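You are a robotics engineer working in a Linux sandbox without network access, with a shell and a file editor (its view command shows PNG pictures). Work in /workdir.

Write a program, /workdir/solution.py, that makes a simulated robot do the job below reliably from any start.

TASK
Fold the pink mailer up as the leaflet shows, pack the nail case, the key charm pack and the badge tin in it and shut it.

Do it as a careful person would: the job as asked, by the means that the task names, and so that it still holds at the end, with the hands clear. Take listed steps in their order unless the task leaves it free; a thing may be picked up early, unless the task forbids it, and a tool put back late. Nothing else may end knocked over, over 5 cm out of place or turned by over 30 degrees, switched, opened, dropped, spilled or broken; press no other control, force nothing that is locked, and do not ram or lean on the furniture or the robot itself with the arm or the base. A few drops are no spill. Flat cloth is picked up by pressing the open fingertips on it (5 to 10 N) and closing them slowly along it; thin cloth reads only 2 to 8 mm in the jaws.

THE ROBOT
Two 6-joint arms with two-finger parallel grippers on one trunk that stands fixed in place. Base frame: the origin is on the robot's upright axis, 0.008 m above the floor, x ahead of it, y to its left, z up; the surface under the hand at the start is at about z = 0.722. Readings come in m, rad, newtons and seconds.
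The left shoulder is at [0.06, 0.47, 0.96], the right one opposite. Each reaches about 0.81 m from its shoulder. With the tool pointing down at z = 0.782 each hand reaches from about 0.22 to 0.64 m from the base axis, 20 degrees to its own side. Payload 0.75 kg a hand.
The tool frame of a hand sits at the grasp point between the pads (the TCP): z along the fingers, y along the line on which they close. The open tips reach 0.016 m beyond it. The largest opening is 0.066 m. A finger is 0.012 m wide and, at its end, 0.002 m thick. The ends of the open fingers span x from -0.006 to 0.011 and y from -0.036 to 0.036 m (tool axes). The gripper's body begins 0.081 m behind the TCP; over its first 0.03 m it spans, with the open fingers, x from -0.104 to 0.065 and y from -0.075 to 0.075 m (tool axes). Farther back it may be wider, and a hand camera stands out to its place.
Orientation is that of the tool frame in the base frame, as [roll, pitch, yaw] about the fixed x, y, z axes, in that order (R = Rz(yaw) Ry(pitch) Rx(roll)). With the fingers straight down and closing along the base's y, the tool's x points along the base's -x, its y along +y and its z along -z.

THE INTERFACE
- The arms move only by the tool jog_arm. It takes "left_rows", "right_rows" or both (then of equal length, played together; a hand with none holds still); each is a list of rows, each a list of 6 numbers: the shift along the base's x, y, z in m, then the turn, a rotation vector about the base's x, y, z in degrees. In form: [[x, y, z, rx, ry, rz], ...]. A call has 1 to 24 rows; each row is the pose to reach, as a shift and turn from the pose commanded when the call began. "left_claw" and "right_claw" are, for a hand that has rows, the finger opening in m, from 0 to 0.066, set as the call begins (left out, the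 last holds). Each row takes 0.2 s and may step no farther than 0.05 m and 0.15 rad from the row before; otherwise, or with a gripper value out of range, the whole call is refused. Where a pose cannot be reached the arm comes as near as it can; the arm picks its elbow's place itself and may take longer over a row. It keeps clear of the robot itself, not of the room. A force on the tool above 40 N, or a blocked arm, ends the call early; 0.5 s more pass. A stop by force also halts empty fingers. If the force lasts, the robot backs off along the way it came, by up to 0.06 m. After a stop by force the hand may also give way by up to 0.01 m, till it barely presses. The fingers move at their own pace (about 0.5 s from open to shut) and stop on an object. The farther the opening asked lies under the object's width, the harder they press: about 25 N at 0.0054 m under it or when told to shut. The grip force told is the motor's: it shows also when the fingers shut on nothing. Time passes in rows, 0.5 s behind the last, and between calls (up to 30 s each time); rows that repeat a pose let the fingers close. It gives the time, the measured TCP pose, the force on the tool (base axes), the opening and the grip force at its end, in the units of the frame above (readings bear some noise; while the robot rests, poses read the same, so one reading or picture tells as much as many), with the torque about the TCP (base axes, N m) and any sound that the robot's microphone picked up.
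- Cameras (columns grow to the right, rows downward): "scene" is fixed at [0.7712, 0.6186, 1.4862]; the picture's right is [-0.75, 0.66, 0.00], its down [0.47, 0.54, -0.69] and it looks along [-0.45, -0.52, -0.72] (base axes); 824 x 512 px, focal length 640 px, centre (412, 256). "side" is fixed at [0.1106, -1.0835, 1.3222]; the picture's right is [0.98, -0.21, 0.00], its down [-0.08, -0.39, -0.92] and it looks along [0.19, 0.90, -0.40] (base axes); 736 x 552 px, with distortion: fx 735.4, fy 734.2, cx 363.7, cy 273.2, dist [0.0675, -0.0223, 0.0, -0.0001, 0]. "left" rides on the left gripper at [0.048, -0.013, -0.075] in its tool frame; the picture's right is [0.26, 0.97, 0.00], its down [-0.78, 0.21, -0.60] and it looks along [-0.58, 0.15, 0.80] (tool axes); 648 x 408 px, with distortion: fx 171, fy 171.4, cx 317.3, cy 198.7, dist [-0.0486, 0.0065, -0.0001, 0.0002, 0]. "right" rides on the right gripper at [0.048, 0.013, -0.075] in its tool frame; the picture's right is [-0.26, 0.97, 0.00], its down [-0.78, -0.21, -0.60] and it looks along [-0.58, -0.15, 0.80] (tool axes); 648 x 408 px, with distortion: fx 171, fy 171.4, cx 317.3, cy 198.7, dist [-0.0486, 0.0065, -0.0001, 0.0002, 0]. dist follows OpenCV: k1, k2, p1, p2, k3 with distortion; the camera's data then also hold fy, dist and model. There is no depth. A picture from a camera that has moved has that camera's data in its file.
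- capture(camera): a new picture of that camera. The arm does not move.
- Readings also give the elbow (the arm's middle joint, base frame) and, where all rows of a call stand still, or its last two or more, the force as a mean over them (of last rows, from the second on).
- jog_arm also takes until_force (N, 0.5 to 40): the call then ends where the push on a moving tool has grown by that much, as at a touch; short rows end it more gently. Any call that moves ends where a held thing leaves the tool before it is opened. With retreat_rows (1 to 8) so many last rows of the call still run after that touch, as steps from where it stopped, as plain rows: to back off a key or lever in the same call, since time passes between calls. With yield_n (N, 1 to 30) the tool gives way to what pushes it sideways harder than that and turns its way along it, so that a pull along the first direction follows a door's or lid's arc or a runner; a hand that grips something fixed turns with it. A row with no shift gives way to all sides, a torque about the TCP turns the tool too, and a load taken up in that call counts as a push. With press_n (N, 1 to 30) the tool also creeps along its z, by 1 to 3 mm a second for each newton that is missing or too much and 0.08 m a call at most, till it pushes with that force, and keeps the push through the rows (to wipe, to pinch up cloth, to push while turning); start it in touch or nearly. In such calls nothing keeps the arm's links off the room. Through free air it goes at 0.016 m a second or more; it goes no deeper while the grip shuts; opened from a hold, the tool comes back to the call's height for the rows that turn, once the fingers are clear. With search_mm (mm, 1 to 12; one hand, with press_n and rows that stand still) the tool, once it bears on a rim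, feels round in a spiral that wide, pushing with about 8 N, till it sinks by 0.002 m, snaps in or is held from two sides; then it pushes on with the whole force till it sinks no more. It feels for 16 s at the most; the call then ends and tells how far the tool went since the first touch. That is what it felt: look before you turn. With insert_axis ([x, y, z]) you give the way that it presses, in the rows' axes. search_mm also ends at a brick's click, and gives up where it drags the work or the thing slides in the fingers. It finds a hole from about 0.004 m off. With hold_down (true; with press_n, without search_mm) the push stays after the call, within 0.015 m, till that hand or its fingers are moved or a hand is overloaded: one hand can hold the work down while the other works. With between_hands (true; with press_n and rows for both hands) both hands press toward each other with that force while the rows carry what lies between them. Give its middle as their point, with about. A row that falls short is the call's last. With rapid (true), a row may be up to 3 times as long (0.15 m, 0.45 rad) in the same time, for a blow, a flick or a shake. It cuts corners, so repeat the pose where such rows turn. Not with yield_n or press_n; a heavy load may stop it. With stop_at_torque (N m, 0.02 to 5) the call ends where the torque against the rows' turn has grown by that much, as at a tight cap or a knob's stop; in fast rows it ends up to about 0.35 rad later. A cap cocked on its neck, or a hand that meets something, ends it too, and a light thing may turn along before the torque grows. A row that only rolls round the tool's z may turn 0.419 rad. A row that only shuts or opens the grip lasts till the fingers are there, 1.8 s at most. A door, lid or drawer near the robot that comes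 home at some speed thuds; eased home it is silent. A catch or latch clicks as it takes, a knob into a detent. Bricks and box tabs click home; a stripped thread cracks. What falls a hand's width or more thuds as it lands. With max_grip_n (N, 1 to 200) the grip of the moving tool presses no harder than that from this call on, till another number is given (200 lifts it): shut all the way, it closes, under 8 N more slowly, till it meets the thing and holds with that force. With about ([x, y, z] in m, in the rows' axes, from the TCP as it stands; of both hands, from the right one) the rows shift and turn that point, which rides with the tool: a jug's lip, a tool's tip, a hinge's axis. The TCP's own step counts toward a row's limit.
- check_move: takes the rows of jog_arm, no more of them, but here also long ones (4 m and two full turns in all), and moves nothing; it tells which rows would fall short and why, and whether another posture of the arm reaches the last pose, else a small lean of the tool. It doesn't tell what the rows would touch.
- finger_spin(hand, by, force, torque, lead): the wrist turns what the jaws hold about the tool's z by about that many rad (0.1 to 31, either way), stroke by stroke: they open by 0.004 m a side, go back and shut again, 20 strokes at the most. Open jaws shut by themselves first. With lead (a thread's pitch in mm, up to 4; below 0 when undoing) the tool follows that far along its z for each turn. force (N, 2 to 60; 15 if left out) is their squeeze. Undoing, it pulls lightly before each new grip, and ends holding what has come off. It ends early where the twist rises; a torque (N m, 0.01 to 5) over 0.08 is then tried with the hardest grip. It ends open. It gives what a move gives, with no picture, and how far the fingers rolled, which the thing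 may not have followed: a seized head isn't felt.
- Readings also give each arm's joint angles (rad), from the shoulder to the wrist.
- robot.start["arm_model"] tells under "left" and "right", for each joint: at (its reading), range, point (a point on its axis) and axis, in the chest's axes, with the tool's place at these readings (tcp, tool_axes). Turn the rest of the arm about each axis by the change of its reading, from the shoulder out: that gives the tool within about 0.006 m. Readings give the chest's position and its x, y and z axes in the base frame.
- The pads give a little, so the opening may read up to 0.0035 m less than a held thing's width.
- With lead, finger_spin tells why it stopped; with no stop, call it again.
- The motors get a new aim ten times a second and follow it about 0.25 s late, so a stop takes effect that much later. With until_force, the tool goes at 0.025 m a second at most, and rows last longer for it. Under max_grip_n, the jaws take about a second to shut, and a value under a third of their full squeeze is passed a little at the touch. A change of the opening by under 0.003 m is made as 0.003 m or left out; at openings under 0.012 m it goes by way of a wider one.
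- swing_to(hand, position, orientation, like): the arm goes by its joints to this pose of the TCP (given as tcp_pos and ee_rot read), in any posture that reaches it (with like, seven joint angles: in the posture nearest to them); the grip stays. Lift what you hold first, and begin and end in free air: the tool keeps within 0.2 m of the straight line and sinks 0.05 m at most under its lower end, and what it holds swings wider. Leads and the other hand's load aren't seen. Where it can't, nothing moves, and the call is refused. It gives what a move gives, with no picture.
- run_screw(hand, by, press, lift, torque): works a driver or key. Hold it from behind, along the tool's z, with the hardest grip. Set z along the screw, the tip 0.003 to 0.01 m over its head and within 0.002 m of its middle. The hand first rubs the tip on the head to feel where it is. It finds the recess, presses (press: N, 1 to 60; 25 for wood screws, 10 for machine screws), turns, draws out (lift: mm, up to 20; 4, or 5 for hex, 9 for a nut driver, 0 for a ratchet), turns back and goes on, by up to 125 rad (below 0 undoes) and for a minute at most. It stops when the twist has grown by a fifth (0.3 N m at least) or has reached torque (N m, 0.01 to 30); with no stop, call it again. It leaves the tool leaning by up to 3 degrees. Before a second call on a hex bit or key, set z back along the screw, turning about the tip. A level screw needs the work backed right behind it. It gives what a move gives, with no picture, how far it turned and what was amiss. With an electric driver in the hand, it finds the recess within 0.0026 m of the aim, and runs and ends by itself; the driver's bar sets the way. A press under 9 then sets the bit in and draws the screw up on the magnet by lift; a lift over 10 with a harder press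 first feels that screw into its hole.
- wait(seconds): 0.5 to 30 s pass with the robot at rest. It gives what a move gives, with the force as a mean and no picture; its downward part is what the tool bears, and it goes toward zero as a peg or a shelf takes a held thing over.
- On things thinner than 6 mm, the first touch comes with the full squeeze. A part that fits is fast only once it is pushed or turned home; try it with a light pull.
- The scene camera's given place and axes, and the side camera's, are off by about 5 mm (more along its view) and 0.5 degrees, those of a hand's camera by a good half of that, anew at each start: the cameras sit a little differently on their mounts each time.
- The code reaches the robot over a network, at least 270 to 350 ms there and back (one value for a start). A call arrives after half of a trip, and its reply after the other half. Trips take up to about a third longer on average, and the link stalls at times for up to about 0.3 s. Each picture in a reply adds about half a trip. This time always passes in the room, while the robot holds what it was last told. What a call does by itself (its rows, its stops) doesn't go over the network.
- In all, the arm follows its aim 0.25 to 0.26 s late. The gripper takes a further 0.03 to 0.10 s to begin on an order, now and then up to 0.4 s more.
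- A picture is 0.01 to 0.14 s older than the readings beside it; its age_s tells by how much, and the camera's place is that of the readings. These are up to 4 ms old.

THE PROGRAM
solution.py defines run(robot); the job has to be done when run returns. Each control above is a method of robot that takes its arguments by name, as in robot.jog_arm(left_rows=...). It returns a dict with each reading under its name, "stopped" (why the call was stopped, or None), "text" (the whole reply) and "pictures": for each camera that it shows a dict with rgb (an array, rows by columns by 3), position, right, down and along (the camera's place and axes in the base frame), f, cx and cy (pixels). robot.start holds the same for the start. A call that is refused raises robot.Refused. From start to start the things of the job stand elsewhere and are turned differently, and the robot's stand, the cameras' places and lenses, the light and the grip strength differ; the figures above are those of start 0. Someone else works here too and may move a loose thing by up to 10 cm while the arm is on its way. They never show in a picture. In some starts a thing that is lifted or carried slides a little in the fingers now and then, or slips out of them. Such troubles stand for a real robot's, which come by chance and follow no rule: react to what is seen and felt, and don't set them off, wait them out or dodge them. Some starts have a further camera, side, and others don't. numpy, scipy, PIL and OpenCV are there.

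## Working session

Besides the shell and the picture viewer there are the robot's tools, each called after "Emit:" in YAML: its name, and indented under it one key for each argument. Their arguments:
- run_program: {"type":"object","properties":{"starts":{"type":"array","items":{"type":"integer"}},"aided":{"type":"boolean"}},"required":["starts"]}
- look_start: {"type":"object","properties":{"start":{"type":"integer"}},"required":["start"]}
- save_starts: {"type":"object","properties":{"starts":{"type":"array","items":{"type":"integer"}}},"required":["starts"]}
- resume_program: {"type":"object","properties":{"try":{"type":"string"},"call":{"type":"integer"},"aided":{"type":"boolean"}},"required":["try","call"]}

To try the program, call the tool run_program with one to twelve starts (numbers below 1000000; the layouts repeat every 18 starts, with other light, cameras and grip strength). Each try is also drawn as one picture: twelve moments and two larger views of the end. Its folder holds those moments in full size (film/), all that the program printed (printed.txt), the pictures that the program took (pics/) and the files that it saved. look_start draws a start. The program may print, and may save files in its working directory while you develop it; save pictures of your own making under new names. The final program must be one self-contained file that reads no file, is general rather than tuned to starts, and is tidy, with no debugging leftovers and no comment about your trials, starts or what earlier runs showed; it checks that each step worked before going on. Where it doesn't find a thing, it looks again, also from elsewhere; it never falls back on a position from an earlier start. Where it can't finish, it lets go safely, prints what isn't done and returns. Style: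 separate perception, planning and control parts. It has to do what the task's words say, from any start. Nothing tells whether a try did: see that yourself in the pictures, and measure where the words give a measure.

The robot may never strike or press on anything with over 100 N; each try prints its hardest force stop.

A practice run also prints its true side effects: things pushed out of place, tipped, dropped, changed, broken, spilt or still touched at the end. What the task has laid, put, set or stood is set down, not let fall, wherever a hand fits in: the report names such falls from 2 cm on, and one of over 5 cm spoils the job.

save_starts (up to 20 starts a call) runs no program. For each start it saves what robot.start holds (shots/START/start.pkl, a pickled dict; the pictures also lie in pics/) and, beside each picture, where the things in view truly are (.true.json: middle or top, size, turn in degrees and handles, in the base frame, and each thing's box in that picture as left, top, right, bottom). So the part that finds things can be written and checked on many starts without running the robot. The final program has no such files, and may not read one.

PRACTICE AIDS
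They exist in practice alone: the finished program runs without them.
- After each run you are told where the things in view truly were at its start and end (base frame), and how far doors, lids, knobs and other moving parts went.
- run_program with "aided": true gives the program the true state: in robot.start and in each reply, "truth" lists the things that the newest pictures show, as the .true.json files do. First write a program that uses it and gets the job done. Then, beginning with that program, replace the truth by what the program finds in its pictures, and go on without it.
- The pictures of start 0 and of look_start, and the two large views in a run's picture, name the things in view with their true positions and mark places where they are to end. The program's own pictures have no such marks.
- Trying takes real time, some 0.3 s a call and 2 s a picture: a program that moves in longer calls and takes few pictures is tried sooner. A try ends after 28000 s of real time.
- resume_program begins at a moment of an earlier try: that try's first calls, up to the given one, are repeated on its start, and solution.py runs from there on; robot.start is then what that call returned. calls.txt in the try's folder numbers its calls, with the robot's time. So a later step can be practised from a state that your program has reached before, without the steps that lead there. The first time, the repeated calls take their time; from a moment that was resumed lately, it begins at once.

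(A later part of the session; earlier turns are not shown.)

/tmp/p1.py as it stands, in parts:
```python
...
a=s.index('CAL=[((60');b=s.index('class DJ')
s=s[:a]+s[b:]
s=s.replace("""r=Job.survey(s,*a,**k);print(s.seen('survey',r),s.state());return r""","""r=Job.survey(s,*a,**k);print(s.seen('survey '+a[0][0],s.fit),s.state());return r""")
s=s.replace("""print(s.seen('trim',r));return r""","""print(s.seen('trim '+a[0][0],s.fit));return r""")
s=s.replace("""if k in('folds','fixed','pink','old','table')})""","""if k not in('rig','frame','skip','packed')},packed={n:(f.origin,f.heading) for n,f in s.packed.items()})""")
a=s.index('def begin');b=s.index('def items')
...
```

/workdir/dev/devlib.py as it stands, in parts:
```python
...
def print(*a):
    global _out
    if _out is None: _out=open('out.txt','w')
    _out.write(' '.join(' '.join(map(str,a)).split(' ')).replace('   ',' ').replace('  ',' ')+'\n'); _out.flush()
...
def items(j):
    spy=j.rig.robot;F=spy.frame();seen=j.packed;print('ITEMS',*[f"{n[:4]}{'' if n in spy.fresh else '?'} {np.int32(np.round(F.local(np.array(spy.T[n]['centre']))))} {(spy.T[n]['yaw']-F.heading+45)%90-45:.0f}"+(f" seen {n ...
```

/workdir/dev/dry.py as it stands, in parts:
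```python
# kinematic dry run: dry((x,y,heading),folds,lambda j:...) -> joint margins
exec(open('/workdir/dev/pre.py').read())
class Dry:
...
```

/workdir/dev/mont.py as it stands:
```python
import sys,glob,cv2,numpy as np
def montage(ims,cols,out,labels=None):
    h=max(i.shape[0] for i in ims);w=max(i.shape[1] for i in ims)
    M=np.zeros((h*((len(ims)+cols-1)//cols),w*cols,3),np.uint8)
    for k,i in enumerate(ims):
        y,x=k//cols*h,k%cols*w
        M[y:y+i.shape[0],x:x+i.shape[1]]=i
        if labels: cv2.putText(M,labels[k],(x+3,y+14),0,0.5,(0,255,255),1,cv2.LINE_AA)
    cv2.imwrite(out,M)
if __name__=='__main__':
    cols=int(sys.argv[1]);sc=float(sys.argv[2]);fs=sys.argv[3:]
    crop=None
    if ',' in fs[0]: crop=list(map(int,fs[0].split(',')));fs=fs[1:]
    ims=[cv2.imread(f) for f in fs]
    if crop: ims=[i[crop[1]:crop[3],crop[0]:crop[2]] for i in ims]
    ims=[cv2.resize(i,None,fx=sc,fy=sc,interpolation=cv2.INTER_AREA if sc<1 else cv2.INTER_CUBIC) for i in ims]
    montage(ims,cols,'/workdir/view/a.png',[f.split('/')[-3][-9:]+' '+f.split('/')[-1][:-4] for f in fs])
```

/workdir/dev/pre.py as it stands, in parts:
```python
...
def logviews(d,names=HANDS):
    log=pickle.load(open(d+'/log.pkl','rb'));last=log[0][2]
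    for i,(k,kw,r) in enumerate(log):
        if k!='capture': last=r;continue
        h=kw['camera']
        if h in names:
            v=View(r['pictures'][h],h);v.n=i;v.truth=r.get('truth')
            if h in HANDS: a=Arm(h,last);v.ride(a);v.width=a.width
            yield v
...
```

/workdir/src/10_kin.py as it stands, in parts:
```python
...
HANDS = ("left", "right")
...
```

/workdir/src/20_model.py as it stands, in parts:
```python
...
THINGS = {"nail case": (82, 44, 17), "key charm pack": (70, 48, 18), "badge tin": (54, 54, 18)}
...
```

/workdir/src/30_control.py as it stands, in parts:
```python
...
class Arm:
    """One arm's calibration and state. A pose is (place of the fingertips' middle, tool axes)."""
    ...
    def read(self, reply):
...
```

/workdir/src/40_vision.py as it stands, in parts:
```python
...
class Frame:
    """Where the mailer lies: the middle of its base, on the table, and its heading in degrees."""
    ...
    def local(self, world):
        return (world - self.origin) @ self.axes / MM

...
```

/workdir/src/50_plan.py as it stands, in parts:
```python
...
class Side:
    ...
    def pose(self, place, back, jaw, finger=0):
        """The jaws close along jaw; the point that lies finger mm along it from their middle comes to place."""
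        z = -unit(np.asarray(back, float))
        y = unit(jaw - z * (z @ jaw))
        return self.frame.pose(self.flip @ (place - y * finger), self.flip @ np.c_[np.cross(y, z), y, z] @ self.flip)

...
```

Emit:
run_program:
  starts: [0,3,17]
  aided: true

```text
start 0: the program ran to its end; ended at 1087 s after 512 calls; force stops 0; side effects: none; picture: runs/043_start0/film.png
truly, at the start (base frame, m): pink mailer middle [0.271, 0.04, 0.724], turned -63.0 degrees; nail case middle [0.503, -0.114, 0.731], turned -155.0 degrees; pink mailer inside top [0.275, 0.042, 0.725], turned -63.0 degrees; key charm pack middle [0.49, -0.238, 0.731], turned 40.0 degrees; badge tin middle [0.25, 0.39, 0.731], turned -46.0 degrees; pink mailer right wall top middle [0.346, -0.107, 0.724], turned to 0.0 degrees (shut 90.0, open 0.0); pink mailer right outer wall middle [0.33, -0.076, 0.724], turned to -0.0 degrees (shut 90.0, open 0.0); pink mailer right inner wall middle [0.362, -0.138, 0.724], turned to 0.0 degrees (shut 90.0, open 0.0); pink mailer right front ear middle [0.247, -0.109, 0.724], turned to -0.0 degrees (shut 90.0, open 0.0); pink mailer right back ear middle [0.406, -0.028, 0.724], turned to 0.0 degrees (shut 90.0, open 0.0); pink mailer left lid wing middle [0.381, 0.22, 0.724], turned to 0.0 degrees (shut 90.0, open 0.0); pink mailer lid middle [0.431, 0.121, 0.724], turned to -0.0 degrees (shut 90.0, open 0.0); pink mailer left back ear middle [0.295, 0.188, 0.724], turned to 0.0 degrees (shut 90.0, open 0.0); pink mailer back wall middle [0.352, 0.081, 0.724], turned to -0.0 degrees (shut 90.0, open 0.0); pink mailer front wall middle [0.191, -0.001, 0.724], turned to 0.0 degrees (shut 90.0, open 0.0); pink mailer right lid wing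 middle [0.482, 0.023, 0.724], turned to 0.0 degrees (shut 90.0, open 0.0)
truly, at the end (base frame, m): pink mailer middle [0.402, 0.002, 0.724], turned -88.0 degrees; nail case middle [0.403, -0.052, 0.734], turned -178.0 degrees; pink mailer inside top [0.406, 0.003, 0.725], turned -88.0 degrees; key charm pack middle [0.403, 0.051, 0.734], turned -88.0 degrees; badge tin middle [0.302, 0.344, 0.731], turned -90.0 degrees; pink mailer right lid wing middle [0.468, -0.106, 0.845], turned to 0.0 degrees (shut 90.0, open 0.0); pink mailer right wall top middle [0.405, -0.093, 0.787], turned to 83.8 degrees (shut 90.0, open 0.0); pink mailer right outer wall middle [0.405, -0.096, 0.755], turned to 89.6 degrees (shut 90.0, open 0.0); pink mailer right front ear middle [0.372, -0.094, 0.754], turned to 89.5 degrees (shut 90.0, open 0.0); pink mailer left wall top middle [0.397, 0.142, 0.774], turned to 56.6 degrees (shut 90.0, open 0.0); pink mailer right inner wall middle [0.405, -0.089, 0.756], turned to 95.5 degrees (shut 90.0, open 0.0); pink mailer right back ear middle [0.438, -0.092, 0.755], turned to 89.5 degrees (shut 90.0, open 0.0); pink mailer left outer wall middle [0.398, 0.122, 0.747], turned to 47.7 degrees (shut 90.0, open 0.0); pink mailer left inner wall middle [0.398, 0.116, 0.794], turned to 41.9 degrees (shut 90.0, open 0.0); pink mailer tuck flap middle [0.468, 0.005, 0.929], turned to -0.0 degrees (shut 90.0, open 0.0); pink mailer left front ear middle [0.366, 0.097, 0.754], turned to 89.1 degrees (shut 90.0, open 0.0)
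truly, parts that move: pink mailer right wall top turns from 90 (shut) to 0 (open) degrees: 0 at the start, -3.4 to 95.5 on the way, 83.8 at the end; pink mailer right outer wall turns from 90 (shut) to 0 (open) degrees: -0 at the start, -3 to 90.5 on the way, 89.6 at the end; pink mailer right inner wall turns from 90 (shut) to 0 (open) degrees: 0 at the start, 0 to 111.2 on the way, 95.5 at the end; pink mailer right front ear turns from 90 (shut) to 0 (open) degrees: -0 at the start, -14.4 to 171.1 on the way, 89.5 at the end; pink mailer right back ear turns from 90 (shut) to 0 (open) degrees: 0 at the start, -26.8 to 165.4 on the way, 89.5 at the end; pink mailer left lid wing turns from 90 (shut) to 0 (open) degrees: 0 at the start, 0 to 0.1 on the way, 0.1 at the end; pink mailer lid turns from 90 (shut) to 0 (open) degrees: -0 at the start, -0.7 to -0 on the way, -0.5 at the end; pink mailer left back ear turns from 90 (shut) to 0 (open) degrees: 0 at the start, -32.2 to 165.1 on the way, 88.4 at the end

start 3: the program ran to its end; ended at 949 s after 463 calls; force stops 0; side effects: order tin is still touched; picture: runs/043_start3/film.png
truly, at the start (base frame, m): pink mailer middle [0.429, 0.0, 0.732], turned -79.0 degrees; nail case middle [0.432, -0.332, 0.739], turned -39.0 degrees; pink mailer inside top [0.433, 0.0, 0.734], turned -79.0 degrees; key charm pack middle [0.616, -0.343, 0.74], turned -143.0 degrees; badge tin middle [0.4, 0.413, 0.74], turned -73.0 degrees; pink mailer left outer wall middle [0.404, 0.127, 0.732], turned to -0.0 degrees (shut 90.0, open 0.0); pink mailer left wall top middle [0.397, 0.161, 0.732], turned to 0.0 degrees (shut 90.0, open 0.0); pink mailer left front ear middle [0.318, 0.101, 0.732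], turned to -0.0 degrees (shut 90.0, open 0.0); pink mailer left back ear middle [0.493, 0.136, 0.732], turned to 0.0 degrees (shut 90.0, open 0.0); pink mailer left inner wall middle [0.39, 0.195, 0.732], turned to 0.0 degrees (shut 90.0, open 0.0); pink mailer front wall middle [0.341, -0.018, 0.732], turned to 0.0 degrees (shut 90.0, open 0.0); pink mailer back wall middle [0.518, 0.017, 0.732], turned to -0.0 degrees (shut 90.0, open 0.0); pink mailer left lid wing middle [0.584, 0.143, 0.732], turned to 0.0 degrees (shut 90.0, open 0.0); pink mailer lid middle [0.605, 0.035, 0.732], turned to -0.0 degrees (shut 90.0, open 0.0); pink mailer right front ear middle [0.365, -0.137, 0.732], turned to -0.0 degrees (shut 90.0, open 0.0); pink mailer right outer wall middle [0.455, -0.128, 0.732], turned to -0.0 degrees (shut 90.0, open 0.0)
truly, at the end (base frame, m): pink mailer middle [0.393, 0.006, 0.732], turned -86.0 degrees; nail case middle [0.399, -0.048, 0.742], turned 3.0 degrees; pink mailer inside top [0.397, 0.006, 0.734], turned -86.0 degrees; key charm pack middle [0.391, 0.056, 0.743], turned -86.0 degrees; badge tin middle [0.375, 0.006, 0.817], turned -115.0 degrees; pink mailer front wall middle [0.334, 0.002, 0.763], turned to 89.6 degrees (shut 90.0, open 0.0); pink mailer lid middle [0.456, 0.01, 0.853], turned to -0.4 degrees (shut 90.0, open 0.0); pink mailer right wall top middle [0.399, -0.089, 0.796], turned to 82.3 degrees (shut 90.0, open 0.0); pink mailer back wall middle [0.453, 0.01, 0.764], turned to 88.2 degrees (shut 90.0, open 0.0); pink mailer left inner wall middle [0.387, 0.113, 0.8], turned to 51.4 degrees (shut 90.0, open 0.0); pink mailer left front ear middle [0.354, 0.099, 0.762], turned to 88.9 degrees (shut 90.0, open 0.0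); pink mailer right inner wall middle [0.399, -0.085, 0.765], turned to 97.0 degrees (shut 90.0, open 0.0); pink mailer right front ear middle [0.367, -0.091, 0.762], turned to 89.5 degrees (shut 90.0, open 0.0); pink mailer right outer wall middle [0.4, -0.092, 0.764], turned to 89.6 degrees (shut 90.0, open 0.0); pink mailer left back ear middle [0.421, 0.104, 0.763], turned to 87.3 degrees (shut 90.0, open 0.0); pink mailer right back ear middle [0.433, -0.087, 0.763], turned to 89.5 degrees (shut 90.0, open 0.0)
truly, parts that move: pink mailer left outer wall turns from 90 (shut) to 0 (open) degrees: -0 at the start, -0 to 90.4 on the way, 42.6 at the end; pink mailer left wall top turns from 90 (shut) to 0 (open) degrees: 0 at the start, -2.9 to 99.3 on the way, 54.9 at the end; pink mailer left front ear turns from 90 (shut) to 0 (open) degrees: -0 at the start, -12.4 to 170.4 on the way, 88.9 at the end; pink mailer left back ear turns from 90 (shut) to 0 (open) degrees: 0 at the start, -31.3 to 165.8 on the way, 87.3 at the end; pink mailer left inner wall turns from 90 (shut) to 0 (open) degrees: 0 at the start, 0 to 93.2 on the way, 51.4 at the end; pink mailer front wall turns from 90 (shut) to 0 (open) degrees: 0 at the start, 0 to 142.7 on the way, 89.6 at the end; pink mailer back wall turns from 90 (shut) to 0 (open) degrees: -0 at the start, -0 to 88.6 on the way, 88.2 at the end; pink mailer left lid wing turns from 90 (shut) to 0 (open) degrees: 0 at the start, 0 to 0.1 on the way, 0.1 at the end

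start 17: the program ran to its end; ended at 1225 s after 603 calls; force stops 0; side effects: none; picture: runs/043_start17/film.png
truly, at the start (base frame, m): pink mailer middle [0.44, 0.213, 0.734], turned -9.0 degrees; nail case middle [0.418, -0.116, 0.741], turned -161.0 degrees; pink mailer inside top [0.44, 0.217, 0.735], turned -9.0 degrees; key charm pack middle [0.448, -0.317, 0.741], turned 21.0 degrees; badge tin middle [0.26, 0.428, 0.741], turned -37.0 degrees; pink mailer left back ear middle [0.334, 0.32, 0.734], turned to 0.0 degrees (shut 90.0, open 0.0); pink mailer left outer wall middle [0.311, 0.233, 0.734], turned to -0.0 degrees (shut 90.0, open 0.0); pink mailer back wall middle [0.454, 0.302, 0.734], turned to -0.0 degrees (shut 90.0, open 0.0); pink mailer left wall top middle [0.277, 0.239, 0.734], turned to 0.0 degrees (shut 90.0, open 0.0); pink mailer left lid wing middle [0.359, 0.408, 0.734], turned to 0.0 degrees (shut 90.0, open 0.0); pink mailer left inner wall middle [0.243, 0.244, 0.734], turned to 0.0 degrees (shut 90.0, open 0.0); pink mailer lid middle [0.468, 0.39, 0.734], turned to -0.0 degrees (shut 90.0, open 0.0); pink mailer left front ear middle [0.306, 0.144, 0.734], turned to -0.0 degrees (shut 90.0, open 0.0); pink mailer front wall middle [0.425, 0.123, 0.734], turned to 0.0 degrees (shut 90.0, open 0.0); pink mailer tuck flap middle [0.482, 0.474, 0.734], turned to -0.0 degrees (shut 90.0, open 0.0); pink mailer right back ear middle [0.573, 0.281, 0.734], turned to 0.0 degrees (shut 90.0, open 0.0)
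truly, at the end (base frame, m): pink mailer middle [0.386, 0.066, 0.734], turned -89.0 degrees; nail case middle [0.387, 0.006, 0.744], turned -180.0 degrees; pink mailer inside top [0.39, 0.066, 0.735], turned -89.0 degrees; key charm pack middle [0.385, 0.122, 0.744], turned 91.0 degrees; badge tin middle [0.389, 0.063, 0.744], turned -126.0 degrees; pink mailer left wall top middle [0.384, 0.161, 0.797], turned to 81.6 degrees (shut 90.0, open 0.0); pink mailer left lid wing middle [0.385, 0.153, 0.771], turned to 89.1 degrees (shut 90.0, open 0.0); pink mailer left outer wall middle [0.384, 0.164, 0.766], turned to 89.6 degrees (shut 90.0, open 0.0); pink mailer left front ear middle [0.351, 0.16, 0.764], turned to 89.5 degrees (shut 90.0, open 0.0); pink mailer left inner wall middle [0.384, 0.157, 0.767], turned to 97.6 degrees (shut 90.0, open 0.0); pink mailer left back ear middle [0.416, 0.161, 0.763], turned to 89.5 degrees (shut 90.0, open 0.0); pink mailer right wall top middle [0.388, -0.03, 0.797], turned to 82.8 degrees (shut 90.0, open 0.0); pink mailer right outer wall middle [0.388, -0.033, 0.766], turned to 89.6 degrees (shut 90.0, open 0.0); pink mailer lid middle [0.386, 0.066, 0.794], turned to 91.1 degrees (shut 90.0, open 0.0); pink mailer right lid wing middle [0.388, -0.022, 0.771], turned to 89.1 degrees (shut 90.0, open 0.0); pink mailer right front ear middle [0.354, -0.03, 0.764], turned to 89.5 degrees (shut 90.0, open 0.0)
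truly, parts that move: pink mailer left back ear turns from 90 (shut) to 0 (open) degrees: 0 at the start, -34.5 to 166.2 on the way, 89.5 at the end; pink mailer left outer wall turns from 90 (shut) to 0 (open) degrees: -0 at the start, -0 to 90.4 on the way, 89.6 at the end; pink mailer back wall turns from 90 (shut) to 0 (open) degrees: -0 at the start, -0 to 91.2 on the way, 91.2 at the end; pink mailer left wall top turns from 90 (shut) to 0 (open) degrees: 0 at the start, -3.5 to 99.3 on the way, 81.6 at the end; pink mailer left lid wing turns from 90 (shut) to 0 (open) degrees: 0 at the start, 0 to 162.5 on the way, 89.1 at the end; pink mailer left inner wall turns from 90 (shut) to 0 (open) degrees: 0 at the start, 0 to 110.7 on the way, 97.6 at the end; pink mailer lid turns from 90 (shut) to 0 (open) degrees: -0 at the start, -1.3 to 91.1 on the way, 91.1 at the end; pink mailer left front ear turns from 90 (shut) to 0 (open) degrees: -0 at the start, -12.1 to 169.2 on the way, 89.5 at the end
```

```bash
cd /workdir; dev/o 190 | grep -E '^(==|STEP|EXC|ITEMS|NOTE)'
```

```text
== runs/043_start0
STEP 0 find the mailer t5 (271,40,27) call 3
STEP 1 measure the arms against the mailer t58 (271,40,27) call 26
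STEP 2 lay the mailer square t247 (334,4,3) call 121
ITEMS nail [ 71 -340 9] -23; key [ 25 -439 9] 37; badg [-64 390 9] 41;
STEP 3 measure the arms finely t343 (334,4,3) call 160
STEP 4 raise the back wall t483 (411,0,-2) bw=83 lbe=-5 rbe=-13 call 208
STEP 5 raise the front wall t561 (423,-3,-4) bw=79 fw=78 lbe=-5 lfe=-3 rbe=-13 rfe=-3 call 247
STEP 6 lift the left side's edge t607 (428,-9,-4) bw=79 fw=78 lbe=-5 lfe=-3 liw=17 rbe=-13 rfe=-3 call 270
STEP 7 lift the right side's edge t636 (427,-9,-4) bw=79 fw=78 lbe=-5 lfe=-3 liw=17 rbe=-13 rfe=-3 riw=17 call 284
STEP 8 fold the left ears in t694 (402,1,2) bw=86 fw=89 lbe=88 lfe=92 liw=17 rbe=-13 rfe=-3 riw=17 call 313
STEP 9 fold the right ears in t765 (401,-4,-3) bw=85 fw=89 lbe=88 lfe=92 liw=17 rbe=90 rfe=91 riw=17 call 348
NOTE 371 ['stopped in row 1 (right hand): the held thing left the tool; the commanded pose is now the measured one']
NOTE 377 ['heard: click, click']
STEP 10 roll the right side over and lock it t841 (401,-3,-3) bw=88 fw=89 lbe=88 lfe=92 liw=17 rbe=90 rfe=90 riw=96 row=90 rwt=84 call 389
NOTE 428 ['stopped in row 1 (left hand): the held thing left the tool; the commanded pose is now the measured one']
STEP 11 roll the left side over and lock it t950 (402,2,2) bw=88 fw=89 lbe=88 lfe=89 liw=50 low=47 lwt=70 rbe=90 rfe=90 riw=96 row=90 rwt=84 call 445
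STEP 12 pack the nail case t1010 (402,2,2) bw=88 fw=90 lbe=88 lfe=89 liw=42 low=48 lwt=57 rbe=90 rfe=90 riw=96 row=90 rwt=84 call 475
ITEMS nail [ -1 -54 12] 0 seen [ -1 -54] -0; key [ -35 -434 9] 38; badg [-138 393 9] 42;
STEP 13 pack the key charm pack t1062 (402,2,2) bw=88 fw=90 lbe=88 lfe=89 liw=42 low=48 lwt=57 rbe=90 rfe=90 riw=96 row=90 rwt=84 call 499
ITEMS nail [ -1 -54 12] 0 seen [ -1 -56] 0; key [ 3 49 12] 0 seen [ 3 51] -2; badg [-138 393 9] 42;
NOTE 512 ['stopped in row 10 (left hand): the held thing left the tool; the commanded pose is now the measured one']
EXC Trouble('stopped in row 10 (left hand): the held thing left the tool; the commanded pose is now the measured one') pack:1682 travel:475 move:436 call 512
== runs/043_start17
STEP 0 find the mailer t5 (440,213,81) call 3
STEP 1 measure the arms against the mailer t57 (440,213,81) call 26
STEP 2 lay the mailer square t246 (341,8,6) call 124
ITEMS nail [ -43 -337 9] -29; key [ 78 -347 9] 15; badg [-37 426 9] -43;
STEP 3 measure the arms finely t339 (341,8,6) call 163
STEP 4 raise the back wall t478 (401,2,-2) bw=83 lbe=-7 rbe=-14 call 211
STEP 5 raise the front wall t535 (405,-2,-2) bw=83 fw=78 lbe=-7 rbe=-14 call 239
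STEP 6 lift the left side's edge t577 (408,-7,-2) bw=82 fw=78 lbe=-7 liw=17 rbe=-14 call 261
STEP 7 lift the right side's edge t623 (410,-4,-2) bw=82 fw=78 lbe=-7 liw=17 rbe=-14 riw=20 call 285
STEP 8 fold the left ears in t678 (388,4,3) bw=84 fw=90 lbe=90 lfe=92 liw=17 rbe=-14 riw=20 call 314
STEP 9 fold the right ears in t747 (390,-3,-3) bw=84 fw=90 lbe=90 lfe=92 liw=17 rbe=90 rfe=90 riw=20 call 349
NOTE 373 ['stopped in row 1 (right hand): the held thing left the tool; the commanded pose is now the measured one']
NOTE 378 ['heard: click, click']
STEP 10 roll the right side over and lock it t821 (389,-3,-3) bw=88 fw=89 lbe=90 lfe=91 liw=17 rbe=90 rfe=90 riw=96 row=90 rwt=83 call 390
NOTE 428 ['stopped in row 1 (left hand): the held thing left the tool; the commanded pose is now the measured one']
NOTE 434 ['heard: click, click']
STEP 11 roll the left side over and lock it t926 (392,5,3) bw=89 fw=90 lbe=90 lfe=90 liw=98 low=90 lwt=82 rbe=90 rfe=90 riw=96 row=90 rwt=83 call 446
STEP 12 pack the nail case t985 (392,5,3) bw=89 fw=90 lbe=90 lfe=90 liw=98 low=90 lwt=82 rbe=90 rfe=90 riw=96 row=90 rwt=83 call 476
ITEMS nail [ 0 -54 12] -1 seen [ 1 -55] -1; key [ 45 -337 9] 18; badg [-110 429 9] -40;
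STEP 13 pack the key charm pack t1026 (392,5,3) bw=89 fw=90 lbe=90 lfe=90 liw=98 low=90 lwt=82 rbe=90 rfe=90 riw=96 row=90 rwt=83 call 499
ITEMS nail [ 0 -54 12] -1 seen [ 1 -56] -1; key [ 1 53 12] 0 seen [ 2 55] 0; badg [-110 429 9] -40;
STEP 14 pack the badge tin t1068 (392,5,3) bw=89 fw=90 lbe=90 lfe=90 liw=98 low=90 lwt=82 rbe=90 rfe=90 riw=96 row=90 rwt=83 call 522
ITEMS nail [ 0 -59 12] -1 seen [ 1 -62] -1; key [ 1 55 12] -1 seen [ 3 55] -3; badg [ 3 -3 12] -37 seen [ 5 -3] -3;
STEP 15 bend the lid's left flaps t1133 (392,4,3) bw=90 fw=90 lbe=90 lfe=90 liw=98 llw=88 low=90 lwt=82 rbe=90 rfe=90 riw=97 row=90 rwt=84 tf=54 call 551
STEP 16 bend the lid's right flaps t1178 (392,4,2) bw=90 fw=90 lbe=90 lfe=90 liw=99 llw=88 low=90 lwt=82 rbe=90 rfe=90 riw=96 rlw=89 row=90 rwt=83 tf=54 call 574
STEP 17 shut the lid t1224 (386,66,1) bw=91 fw=89 lbe=90 lfe=90 liw=98 llw=89 low=90 lwt=82 l=91 rbe=90 rfe=90 riw=96 rlw=89 row=90 rwt=83 tf=88 call 603
== runs/043_start3
STEP 0 find the mailer t5 (429,0,11) call 3
STEP 1 measure the arms against the mailer t56 (429,0,11) call 26
STEP 2 lay the mailer square t175 (354,11,4) call 88
ITEMS nail [ 54 -348 8] -43; key [ 237 -371 9] 33; badg [ 74 398 9] 13;
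STEP 3 measure the arms finely t266 (354,11,4) call 127
STEP 4 raise the back wall t403 (403,5,-2) bw=83 lbe=-5 rbe=-12 call 175
STEP 5 raise the front wall t460 (406,1,-3) bw=82 fw=77 lbe=-5 rbe=-12 call 203
STEP 6 lift the left side's edge t503 (408,-4,-3) bw=82 fw=77 lbe=-5 liw=17 rbe=-12 call 226
STEP 7 lift the right side's edge t531 (409,-4,-3) bw=82 fw=77 lbe=-5 liw=17 rbe=-12 riw=17 call 240
STEP 8 fold the left ears in t586 (394,5,4) bw=85 fw=89 lbe=88 lfe=92 liw=17 rbe=-12 riw=17 call 269
STEP 9 fold the right ears in t655 (394,-3,-2) bw=85 fw=90 lbe=88 lfe=92 liw=17 rbe=91 rfe=92 riw=17 call 304
NOTE 331 ['heard: click, click']
STEP 10 roll the right side over and lock it t724 (394,-3,-2) bw=88 fw=90 lbe=88 lfe=92 liw=17 rbe=90 rfe=90 riw=97 row=90 rwt=82 call 342
STEP 11 roll the left side over and lock it t825 (393,6,4) bw=88 fw=90 lbe=87 lfe=89 liw=59 low=41 lwt=63 rbe=90 rfe=90 riw=97 row=90 rwt=82 call 395
STEP 12 pack the nail case t880 (393,6,4) bw=88 fw=90 lbe=87 lfe=89 liw=51 low=43 lwt=55 rbe=90 rfe=90 riw=97 row=90 rwt=82 call 424
ITEMS nail [ 2 -54 11] -1 seen [ 2 -53] -0; key [ 198 -364 9] 33; badg [ 35 406 9] 13;
STEP 13 pack the key charm pack t922 (393,6,4) bw=88 fw=90 lbe=87 lfe=89 liw=51 low=43 lwt=55 rbe=90 rfe=90 riw=97 row=90 rwt=82 call 448
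ITEMS nail [ 2 -54 11] -1; key [ 1 50 12] 0 seen [ 2 50] -0; badg [ 35 406 9] 13;
EXC KeyError('nail case') pack:1686 berth:1664 call 463
```

```bash
cd /workdir; for s in 0 3 17; do echo == $s; sed -n '/^STEP 9/,/^STEP 11/p' runs/043_start$s/out.txt | grep -v '^STEP' | sed 's/stopped in row.*/stop/' | cut -c1-170; done
```

```text
== 0
350 survey r [282.0, 0.95] d[-4. 1. 1.3] 0.2 lfe:88/92 (401,-4,-3) 
355 side gripped t778 (401,-4,-3) riw=22 | l w2 q26 F[ 4 -4 11] e[1 0 1] r w8 q25 F[-10 -4 9] e[-1 1 0]
361 side (90, 85, 32, 17) t790 (401,-4,-3) riw=37 row=90 rwt=70 | l w2 q25 F[ 4 -4 12] e[1 1 1] r w60 q0 F[1 2 9] e[2 1 6]
365 survey r [263.0, 0.95] d[-4. 2.2 1.3] 0.4 lfe:88/92 (401,-4,-3) riw=20 row=48 rwt=35
368 side (90, 65, 33) t808 (401,-4,-3) riw=32 row=90 rwt=64 | l w2 q25 F[ 4 -3 10] e[1 1 1] r w66 q0 F[ -9 -13 4] e[0 1 2]
NOTE 371 ['stop
375 side (90, 68, 112) t819 (403,-1,-2) riw=111 rwt=69 | l w2 q25 F[-1 4 15] e[1 2 0] r w9 q26 F[5 9 2] e[3 1 7]
NOTE 377 ['heard: click, click']
378 dragged down t822 (402,-2,-2) bw=87 riw=100 rwt=81 | l w2 q25 F[-1 3 15] e[0 2 0] r w10 q8 F[ 7 10 17] e[-2 -1 -7]
389 survey r [249.0, 0.95] d[-4.4 -0. 1.3] 0.3 rfe:85/90 ri:90/96 (401,-3,-3) riw=96 rwt=84
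396 survey l [329.0, 0.94] d[-5. 1.7 1.3] 0.1 rt:90/84 rfe:85/90 ri:90/96 lfe:88/92 (400,-4,-3) 
398 survey r [297.0, 0.94] d[-4.9 -0.9 1.3] -0.1 rt:90/84 lfe:88/92 rfe:85/90 ri:90/96 rbe:85/90 (400,-4,-3) 
407 survey l [313.0, 0.97] d[-4.5 1.6 1.3] 0.3 rfe:85/90 rt:90/84 ri:90/96 rbe:84/90 lfe:88/92 (401,4,2) 
411 side gripped t886 (401,4,2) liw=24 | l w7 q25 F[-10 4 8] e[ 0 -1 1] r w2 q24 F[ 4 5 11] e[ 1 -1 1]
417 side (90, 85, 32, 17) t898 (402,3,2) liw=40 low=90 lwt=68 | l w60 q0 F[ 1 -2 8] e[ 2 -3 6] r w2 q25 F[ 4 4 13] e[ 1 -1 1]
421 survey l [282.0, 0.94] d[-5.4 1.9 1.3] 0.1 rfe:84/90 ri:90/96 rt:90/84 rbe:84/90 lfe:88/92 (402,3,2) liw=20 low=48 lwt=34
424 side (90, 65, 33) t917 (402,3,2) lbe=90 liw=33 low=90 lwt=62 | l w66 q0 F[-7 10 6] e[0 1 3] r w2 q25 F[ 4 4 12] e[ 1 -1 1]
NOTE 428 ['stop
431 side (90, 68, 112) t928 (403,2,1) lfe=90 liw=72 lwt=91 | l w21 q22 F[ 7 -12 0] e[ 4 -7 10] r w2 q25 F[-5 -7 14] e[ 1 -2 1]
434 dragged down t931 (403,2,1) | l w21 q10 F[ 5 -8 27] e[ 4 -8 9] r w2 q24 F[-4 -5 14] e[ 1 -2 1]
445 survey l [204.0, 0.96] d[-5.4 2.4 1.3] -0.3 rfe:84/90 ri:90/96 rt:90/84 rbe:84/90 (402,2,2) lbe=88 liw=50 low=47 lwt=70
== 3
306 survey r [282.0, 0.98] d[ 1.5 -1.3 -2. ] -0.9 rfe:88/92 (394,-3,-2) 
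310 side gripped t666 (394,-3,-2) riw=24 | l w2 q24 F[ 4 -5 11] e[0 0 1] r w6 q23 F[-7 -3 8] e[0 0 2]
316 side (90, 85, 32, 17) t677 (394,-3,-2) riw=39 row=89 rwt=72 | l w2 q23 F[ 1 0 14] e[0 0 1] r w60 q0 F[ 1 -2 6] e[1 2 6]
320 survey r [228.0, 0.98] d[ 1.2 -0.5 -2. ] -0.9 rfe:87/92 (394,-3,-2) riw=20 row=48 rwt=36
323 side (90, 65, 33) t695 (394,-3,-2) riw=31 row=90 rwt=63 | l w2 q23 F[ 1 -1 10] e[0 0 1] r w66 q0 F[ -8 -11 5] e[1 2 4]
329 side (90, 68, 112) t704 (396,-1,-1) rfe=90 riw=110 rwt=70 | l w2 q23 F[ 1 0 12] e[1 1 1] r w16 q22 F[ 4 11 -2] e[2 5 9]
NOTE 331 ['heard: click, click']
332 dragged down t707 (394,-3,-2) bw=87 riw=98 rwt=83 | l w2 q23 F[ 0 0 12] e[0 0 1] r w10 q8 F[ 3 6 17] e[-4 0 -6]
342 survey r [257.0, 0.96] d[ 0.8 -2.4 -2. ] -1.0 rfe:85/90 ri:90/97 (394,-3,-2) 
348 survey l [341.0, 0.96] d[ 0.4 -1.1 -2. ] -0.8 rt:90/82 rfe:85/90 lfe:88/92 ri:90/97 (394,-3,-2) 
350 survey r [304.0, 0.97] d[ 0.1 -2.7 -2. ] -0.9 rt:90/82 rfe:84/90 ri:90/97 rbe:85/90 (394,-3,-2) 
359 survey l [304.0, 0.96] d[ 0.8 -1.7 -2. ] -0.1 rfe:84/90 ri:90/97 rt:90/82 rbe:84/90 lfe:88/92 (394,7,3) 
363 side gripped t767 (394,6,3) liw=22 | l w8 q23 F[-8 3 7] e[ 0 -1 0] r w2 q23 F[ 3 3 10] e[0 0 1]
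369 side (90, 85, 32, 17) t778 (394,6,3) lbe=90 liw=38 low=90 lwt=69 | l w60 q0 F[ 2 -3 8] e[ 1 -1 7] r w2 q23 F[ 3 3 13] e[ 0 -1 1]
373 survey l [271.0, 0.95] d[ 0.2 -1.9 -2. ] -0.2 rfe:84/90 ri:90/97 rt:90/82 rbe:84/90 lfe:88/92 (394,6,3) liw=20 low=48 lwt=34
376 side (90, 65, 33) t796 (394,6,3) liw=33 low=90 lwt=64 | l w66 q0 F[-8 12 5] e[-1 0 1] r w2 q24 F[ 4 3 10] e[ 0 -1 1]
382 side (90, 68, 112) t805 (395,5,3) lfe=90 liw=77 lwt=88 | l w21 q18 F[ 10 -17 -3] e[ 2 -6 8] r w2 q22 F[ 4 4 13] e[ 0 -1 1]
385 dragged down t808 (394,6,3) liw=87 lwt=81 | l w20 q9 F[ 3 -4 21] e[-2 -5 1] r w2 q23 F[ 5 6 12] e[ 0 -1 1]
395 survey l [221.0, 0.97] d[ 0.2 -2. -2. ] -0.9 rfe:84/90 ri:90/97 rt:90/82 rbe:84/90 (393,6,4) lbe=87 liw=59 low=41 lwt=63
== 17
351 survey r [286.0, 0.96] d[ 6.5 -1.7 -1.2] 0.2 (390,-3,-3) 
356 side gripped t759 (390,-3,-3) riw=23 | l w2 q33 F[ 4 -5 11] e[1 1 0] r w7 q33 F[-9 -5 9] e[2 0 1]
362 side (90, 85, 32, 17) t771 (390,-3,-3) riw=44 row=90 rwt=63 | l w2 q33 F[ 4 -5 11] e[0 0 0] r w60 q0 F[1 1 9] e[2 2 8]
366 survey r [232.0, 0.96] d[ 5.6 -1.1 -1.2] 0.0 (390,-3,-3) riw=22 row=48 rwt=30
369 side (90, 65, 33) t789 (390,-3,-3) riw=38 row=90 rwt=58 | l w2 q33 F[ 4 -4 11] e[0 0 0] r w66 q0 F[ -8 -10 4] e[3 0 3]
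NOTE 373 ['stop
376 side (90, 68, 112) t799 (392,0,-2) riw=110 rwt=70 | l w2 q33 F[ 2 0 15] e[1 3 0] r w9 q33 F[ 7 11 0] e[2 3 6]
NOTE 378 ['heard: click, click']
379 dragged down t802 (390,-2,-3) bw=87 riw=100 rwt=81 | l w2 q33 F[ 3 -3 15] e[0 1 0] r w10 q8 F[ 5 11 16] e[-3 0 -5]
390 survey r [264.0, 0.97] d[ 5.6 -2.9 -1.2] -0.5 ri:90/96 (389,-3,-3) riw=96 rwt=83
397 survey l [345.0, 0.97] d[ 4.6 -1. -1.2] -0.3 rt:90/83 rfe:85/90 ri:90/96 (389,-3,-3) 
399 survey r [319.0, 0.94] d[ 4. -2.8 -1.2] -0.7 rt:90/83 rfe:85/90 ri:90/96 rbe:85/90 (389,-3,-3) 
408 survey l [319.0, 0.95] d[ 4.6 -1.5 -1.2] -0.5 rfe:85/90 rt:90/83 ri:90/96 rbe:84/90 (392,7,3) 
412 side gripped t866 (392,7,3) liw=23 | l w7 q34 F[-8 4 8] e[ 0 -1 1] r w2 q33 F[ 7 8 11] e[2 2 3]
418 side (90, 85, 32, 17) t876 (391,7,3) liw=38 low=87 lwt=80 | l w60 q0 F[-1 3 7] e[ 1 -1 4] r w2 q32 F[ 7 6 12] e[2 2 2]
422 survey l [314.0, 0.97] d[ 4.5 -2.9 -1.2] -0.2 rfe:85/90 rt:90/83 ri:90/96 rbe:84/90 (391,7,3) liw=19 low=46 lwt=40
425 side (90, 65, 33) t895 (391,7,3) liw=29 low=90 lwt=68 | l w66 q0 F[-7 11 4] e[0 0 1] r w2 q33 F[ 6 6 11] e[2 2 2]
NOTE 428 ['stop
432 side (90, 68, 112) t904 (393,3,2) liw=111 lwt=69 | l w9 q33 F[ 6 -10 1] e[ 4 -2 7] r w2 q33 F[ 6 4 17] e[ 2 -1 2]
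NOTE 434 ['heard: click, click']
435 dragged down t908 (392,4,2) lfe=90 liw=98 lwt=82 | l w10 q8 F[ 3 -4 18] e[-1 -1 -5] r w2 q34 F[ 5 4 17] e[2 0 2]
446 survey l [304.0, 0.95] d[ 2.6 -0.8 -1.2] -0.6 rfe:85/90 ri:90/96 rt:90/83 rbe:84/90 li:90/98 (392,5,3) 
```

```bash
cd /workdir && cat > dev/ll.py <<'EOF'
# ll.py run_start first last ck [n0]: per call tip place in the checkpoint's frame, force, width, truth changes
exec(open('/workdir/dev/pre.py').read())
d='/workdir/runs/'+sys.argv[1];log=pickle.load(open(d+'/log.pkl','rb'));st=pickle.load(open(sys.argv[4] if '/' in sys.argv[4] else f'{d}/ck_{sys.argv[4]}.pkl','rb'));n0=int(sys.argv[5]) if len(sys.argv)>5 else 0;F=Frame(*st['F']);old={}
for i,(k,kw,r) in enumerate(log):
    now={''.join(w[0] for w in t['name'].split()[2:]):round(t['now']) for t in r.get('truth',[]) if 'now' in t}
    now.update({t['name'][:4]:tuple(np.int32(np.array(t['centre'])*1000).tolist()) for t in r.get('truth',[]) if t['name'] in('pink mailer',*THINGS)})
    ch=[f'{n}={v}'.replace(' ','') for n,v in sorted(now.items()) if old.get(n)!=v];old.update(now)
    if int(sys.argv[2])<=i+n0<=int(sys.argv[3]):
        o=f'{i+n0}'
        for h in HANDS:
            if h+'_rows' in kw: a=Arm(h,r);a.offset=st['arms'][h]['offset'];o+=f" {h[0]}{np.int32(np.round(F.local(a.pose[0])))} F{np.int32(a.force)} w{a.width:.1f}/{kw.get(h+'_claw',-.001)*1000:.0f} q{a.squeeze:.0f}"
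        print(' '.join(o.split()),*ch)
EOF
python3 dev/ll.py 043_start0 423 433 11; python3 dev/ll.py 043_start3 375 384 11;python3 dev/ll.py 043_start3 322 331 10;  python3 dev/ll.py 043_start17 424 434 11; python3 dev/mont.py 3 1.6 280,120,520,330 runs/043_start0/c431_scene.png runs/043_start3/c382_scene.png runs/043_start17/c432_scene.png
```

```text
423 l[-22 74 56] F[-7 10 6] w66.0/66 q0 liw=33 low=90 lwt=62
424
425 l[-22 73 43] F[-9 13 4] w55.0/55 q0 liw=38 lwt=77
426 l[-23 77 34] F[-9 14 4] w44.0/46 q0 liw=39 lwt=92
427 l[-22 82 28] F[-8 13 5] w35.2/35 q0 liw=46 lwt=99
428 l[-19 86 27] F[ 1 -2 2] w24.6/26 q3 lfe=91 liw=60 pink=(403,2,724)
429 l[-20 86 26] F[-7 11 9] w25.2/26 q4 r[-58 -61 39] F[-6 -7 14] w2.0/-1 q26
430 l[-20 88 26] F[ 7 -12 0] w21.0/0 q22 lfe=90 liw=72 low=89 lwt=91
431
432 l[-20 88 26] F[ 10 -17 0] w21.2/0 q10 liw=73
433 l[-20 88 26] F[ 5 -8 27] w21.2/-1 q10 liw=74 lwt=90
375 l[-21 73 54] F[-8 12 5] w65.9/66 q0 liw=33 low=90 lwt=64
376
377 l[-20 73 42] F[-9 14 2] w55.0/55 q0 liw=38 lwt=78
378 l[-21 77 33] F[-8 12 4] w46.6/46 q1 lbe=89 liw=39 low=88 lwt=93
379 l[-20 82 28] F[-9 15 5] w35.1/35 q1 lbe=91 liw=47 low=90 lwt=99 pink=(394,5,732)
380 l[-20 86 24] F[-9 14 7] w25.8/26 q2 lfe=91 liw=60 pink=(395,5,732)
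381 l[-20 89 25] F[ 10 -17 -3] w20.8/0 q18 lbe=89 lfe=90 liw=77 low=89 lwt=88
382
383 l[-20 90 25] F[ 5 -9 -2] w18.7/0 q10 lbe=90 liw=87 lwt=81
384 l[-24 90 18] F[ 3 -4 21] w20.4/-1 q9 pink=(394,6,732)
322 r[-21 -69 57] F[ -8 -11 5] w65.9/66 q0 riw=31 row=90 rwt=63
323
324 r[-19 -69 43] F[ -9 -15 4] w55.2/55 q0 pink=(395,-3,732) riw=36 rwt=77
325 r[-20 -74 35] F[ -8 -14 4] w45.4/46 q0 pink=(395,-2,732) rfe=93 riw=38 rwt=91
326 r[-20 -79 29] F[ -7 -15 4] w34.4/35 q0 fw=90 rfe=92 riw=53 rwt=94
327 r[-21 -84 25] F[ -5 -10 5] w25.6/26 q4 bw=86 rbe=90 riw=63 rwt=96
328 r[-21 -88 26] F[ 4 11 -2] w16.4/0 q22 pink=(395,-1,732) rfe=90 riw=96 rwt=74
329 pink=(396,-1,732) riw=110 rwt=70
330 r[-20 -92 25] F[ 6 12 0] w9.0/0 q10
331 r[-27 -93 11] F[ 3 6 17] w9.7/-1 q8 bw=87 fw=89 pink=(394,-3,732) riw=98 rwt=83
424 l[-22 73 55] F[-7 11 4] w65.8/66 q0 liw=29 low=90 lwt=67
425 lwt=68
426 l[-21 73 42] F[-5 10 4] w55.1/55 q0 liw=34 lwt=80
427 l[-21 76 32] F[-8 13 4] w45.2/46 q0 liw=36 lwt=95 pink=(391,6,734)
428 l[-21 81 28] F[0 0 0] w34.3/35 q2 liw=48 lwt=99 pink=(392,5,734)
429 l[-21 82 23] F[-5 10 4] w34.1/35 q0 r[-56 -58 40] F[ 7 6 18] w1.8/-1 q34 liw=51
430 l[-20 85 23] F[-7 13 7] w26.0/26 q6 liw=60 pink=(393,4,734)
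431 l[-19 92 24] F[ 6 -10 1] w8.6/0 q33 lfe=90 liw=111 lwt=69 pink=(393,3,734)
432
433 l[-19 92 24] F[ 4 -7 0] w9.1/0 q11 liw=110 lwt=70
434 l[-24 94 12] F[ 3 -4 18] w9.6/-1 q8 fw=89 liw=98 lwt=82 pink=(392,4,734)
```

```bash
cd /workdir && cat dev/sim.py | head -60 | cut -c1-260
```

```text
# own rough surrogate (measured geometry) for choreography / collision checks
exec(open('/workdir/dev/pre.py').read())
import mujoco
from scipy.spatial import ConvexHull
SAG[:]=0;FRICTION[:]=0;FRICTION_BY_LOAD[:]=0
TZ=.725
def box(x,y,z): return [(a,b,c) for a in x for b in y for c in z]
class Sim:
    class Refused(Exception): pass
    def __init__(s,at=(.38,0,0),rest={},mu_f=1.3,mu_c=.5,kk=.9,items=[]):
        s.mesh={};J=lambda v:' '.join(f'{x:.6g}' for x in np.ravel(v))
        def geom(name,pts,extra):
            s.mesh[name]=np.array(pts,float)*MM;return f'<geom name="{name}" type="mesh" mesh="{name}" {extra}/>'
        def panel(n,pp):
            par,pt,ax,out=PANELS[n]
            g=geom(n,[(u-pt[0],v-pt[1],z) for u,v in out for z in(-1.5,1.5)],f'density="170" friction="{mu_c}"')
            j=f'<joint name="{n}" axis="{ax[0]} {ax[1]} 0" range="-1 3.1" damping="0.001" armature="2e-5"/>' if par else '<freejoint/>'
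            pos=f'pos="{J(np.r_[np.subtract(pt,pp),0]*MM)}"' if par else f'pos="{at[0]} {at[1]} {TZ+.0015}" euler="0 0 {np.radians(at[2])}"'
            return f'<body name="{n}" {pos}>{j}{g}'+''.join(panel(c,pt) for c in PANELS if PANELS[c][0]==n)+'</body>'
        def arm(h):
            b=2 if h=='left' else 4;e=f'contype="{b}" conaffinity="{7-b}" mass="0.08" condim="4" friction="{mu_f} .01"'
            def link(i,pos,ax): return f'<body pos="{J(pos)}" gravcomp="1"><joint name="{h}{i}" axis="{ax}" damping="{STIFFNESS[i]*.08}" armature=".03"/><inertial pos="0 0 0" mass=".1" diaginertia="1e-3 1e-3 1e-3"/>'
            x=link(0,shoulder(h),'0 0 1')+link(1,[0]*3,'0 1 0')+link(2,(UPPER_ARM[0],0,.3),'0 1 0')+geom(h+' forearm',box((-22,22),(-25,25),(0,300)),e)+link(3,[0]*3,'0 0 1')+link(4,(0,0,.3),'0 1 0')+link(5,(0,0,WRIST_TO_TCP),'0 0 1')
            c=-13*SIDE[h]
            for n,p in dict(rail=box((-25,25),(-75,75),(-81,-105)),cam=box((45,65),(c-12,c+12),(-72,-100))+box((25,),(c,),(-90,)),bracket=box((-104,),(-22,22),(-98,))+box((-114,),(-22,22),(-120,))+box((-70,-25),(-22,22),(-118,-138)),motor=box((-27,27),(-35,35)
            for k,g in enumerate((1,-1)):
                x+=f'<body gravcomp="1"><joint name="{h}f{k}" type="slide" axis="0 {g} 0" range="0 .033" damping="150" armature=".3"/>'+geom(f'{h} finger{k}',box((-2,8.7),(0,2*g),(16,))+box((-25,29),(5*g,28*g),(-45,)),e)+geom(f'{h} root{k}',box((-22,22),(5*g,2
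            return x+'</body>'*6
        w=panel('base',0)+arm('left')+arm('right')+geom('platform',box((-100,150),(-600,600),(780,833)),'')
        for k,(p,sz) in enumerate(items): w+=f'<body pos="{J(p)}"><freejoint/>'+geom(f'item{k}',box(*[(-a/2,a/2) for a in sz]),'mass=".04"')+'</body>'
        act=''.join(f'<position joint="{h}{i}" kp="{STIFFNESS[i]}"/>' for h in HANDS for i in range(6))+''.join(f'<position joint="{h}f0" kp="18000" forcerange="-24 24"/>' for h in HANDS)
        xml=f'<mujoco><compiler angle="radian"/><option timestep="0.001" integrator="implicitfast" cone="elliptic" impratio="10" noslip_iterations="3"><flag multiccd="enable"/></option><default><geom solref=".003 1" solimp=".95 .97 .001"/></default><asset>'+''
        s.m=m=mujoco.MjModel.from_xml_string(xml);s.d=d=mujoco.MjData(m)
        s.names=list(PANELS)[1:];s.adr=np.array([m.joint(n).qposadr[0] for n in s.names])
        for n in s.names:
            o=np.array(PANELS[n][3])@np.abs(PANELS[n][2]);m.joint(n).stiffness[0]=kk*np.ptp(o)*MM
            m.qpos_spring[m.joint(n).qposadr]=d.joint(n).qpos[:]=np.radians(rest.get(n,0))
        s.cmd={};s.jid=np.array([m.joint(n).id for n in s.names]);s.k0=m.jnt_stiffness[s.jid].copy();s.top=np.where(d.qpos[s.adr]>0,d.qpos[s.adr]/.55+.14,0);m.dof_frictionloss[m.jnt_dofadr[s.jid]]=s.k0*.035
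        for k,h in enumerate(HANDS):
            s.cmd[h]=(np.array([.33,SIDE[h]*.33,.98]),DOWN);d.ctrl[6*k:6*k+6]=q=inverse(h,*s.cmd[h]);d.ctrl[12+k]=.033
            for i in range(6): d.joint(f'{h}{i}').qpos[0]=q[i]
            for i in range(2): d.joint(f'{h}f{i}').qpos[0]=.033
        s.hits={};s.shots=[];s.n=0;s.step();s.start=s.reply()
    def step(s):
        m,d=s.m,s.d;mujoco.mj_step(m,d,20);a=d.qpos[s.adr];r=m.qpos_spring[s.adr]
        s.top=np.maximum(s.top,a);soft=.4+.6*np.exp(-s.top/.3);m.jnt_stiffness[s.jid]=s.k0*soft
        m.qpos_spring[s.adr]=np.maximum(0,.55*(s.top-.14)-.035/soft)
        for k,h in enumerate(HANDS):
            if all(abs(d.joint(f'{h} {n}').qpos[0]-1.57)<t for n,t in(('outer',.12),('top',.6),('inner',.6))) and d.joint(h+' top').qpos[0]+d.joint(h+' inner').qpos[0]>3.08: d.eq_active[2+3*k:5+3*k]=1
        f=np.zeros(6)
        for i,(g1,g2) in enumerate(zip(d.contact.geom1,d.contact.geom2)):
            if max(m.geom_contype[g1],m.geom_contype[g2])>1:
                mujoco.mj_contactForce(m,d,i,f);k=(g1,g2);s.hits[k]=max(s.hits.get(k,0),f[0])
    def reply(s):
        r=dict(stopped=None,text='',time_s=s.d.time)
        for k,h in enumerate(HANDS):
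            q=np.array([s.d.joint(f'{h}{i}').qpos[0] for i in range(6)]);p,R=forward(h,q)
            r.update({h+'_joint angles':np.insert(q,2,0),h+'_tcp_pos':p,h+'_ee_rot':Rotation.from_matrix(R).as_euler('xyz'),h+'_grip_width':2*s.d.joint(h+'f0').qpos[0],h+'_finger_force':abs(s.d.actuator_force[12+k])/2.2,h+'_ft_force':-np.linalg.lstsq(jacobian(
        return r
    def jog_arm(s,**kw):
```

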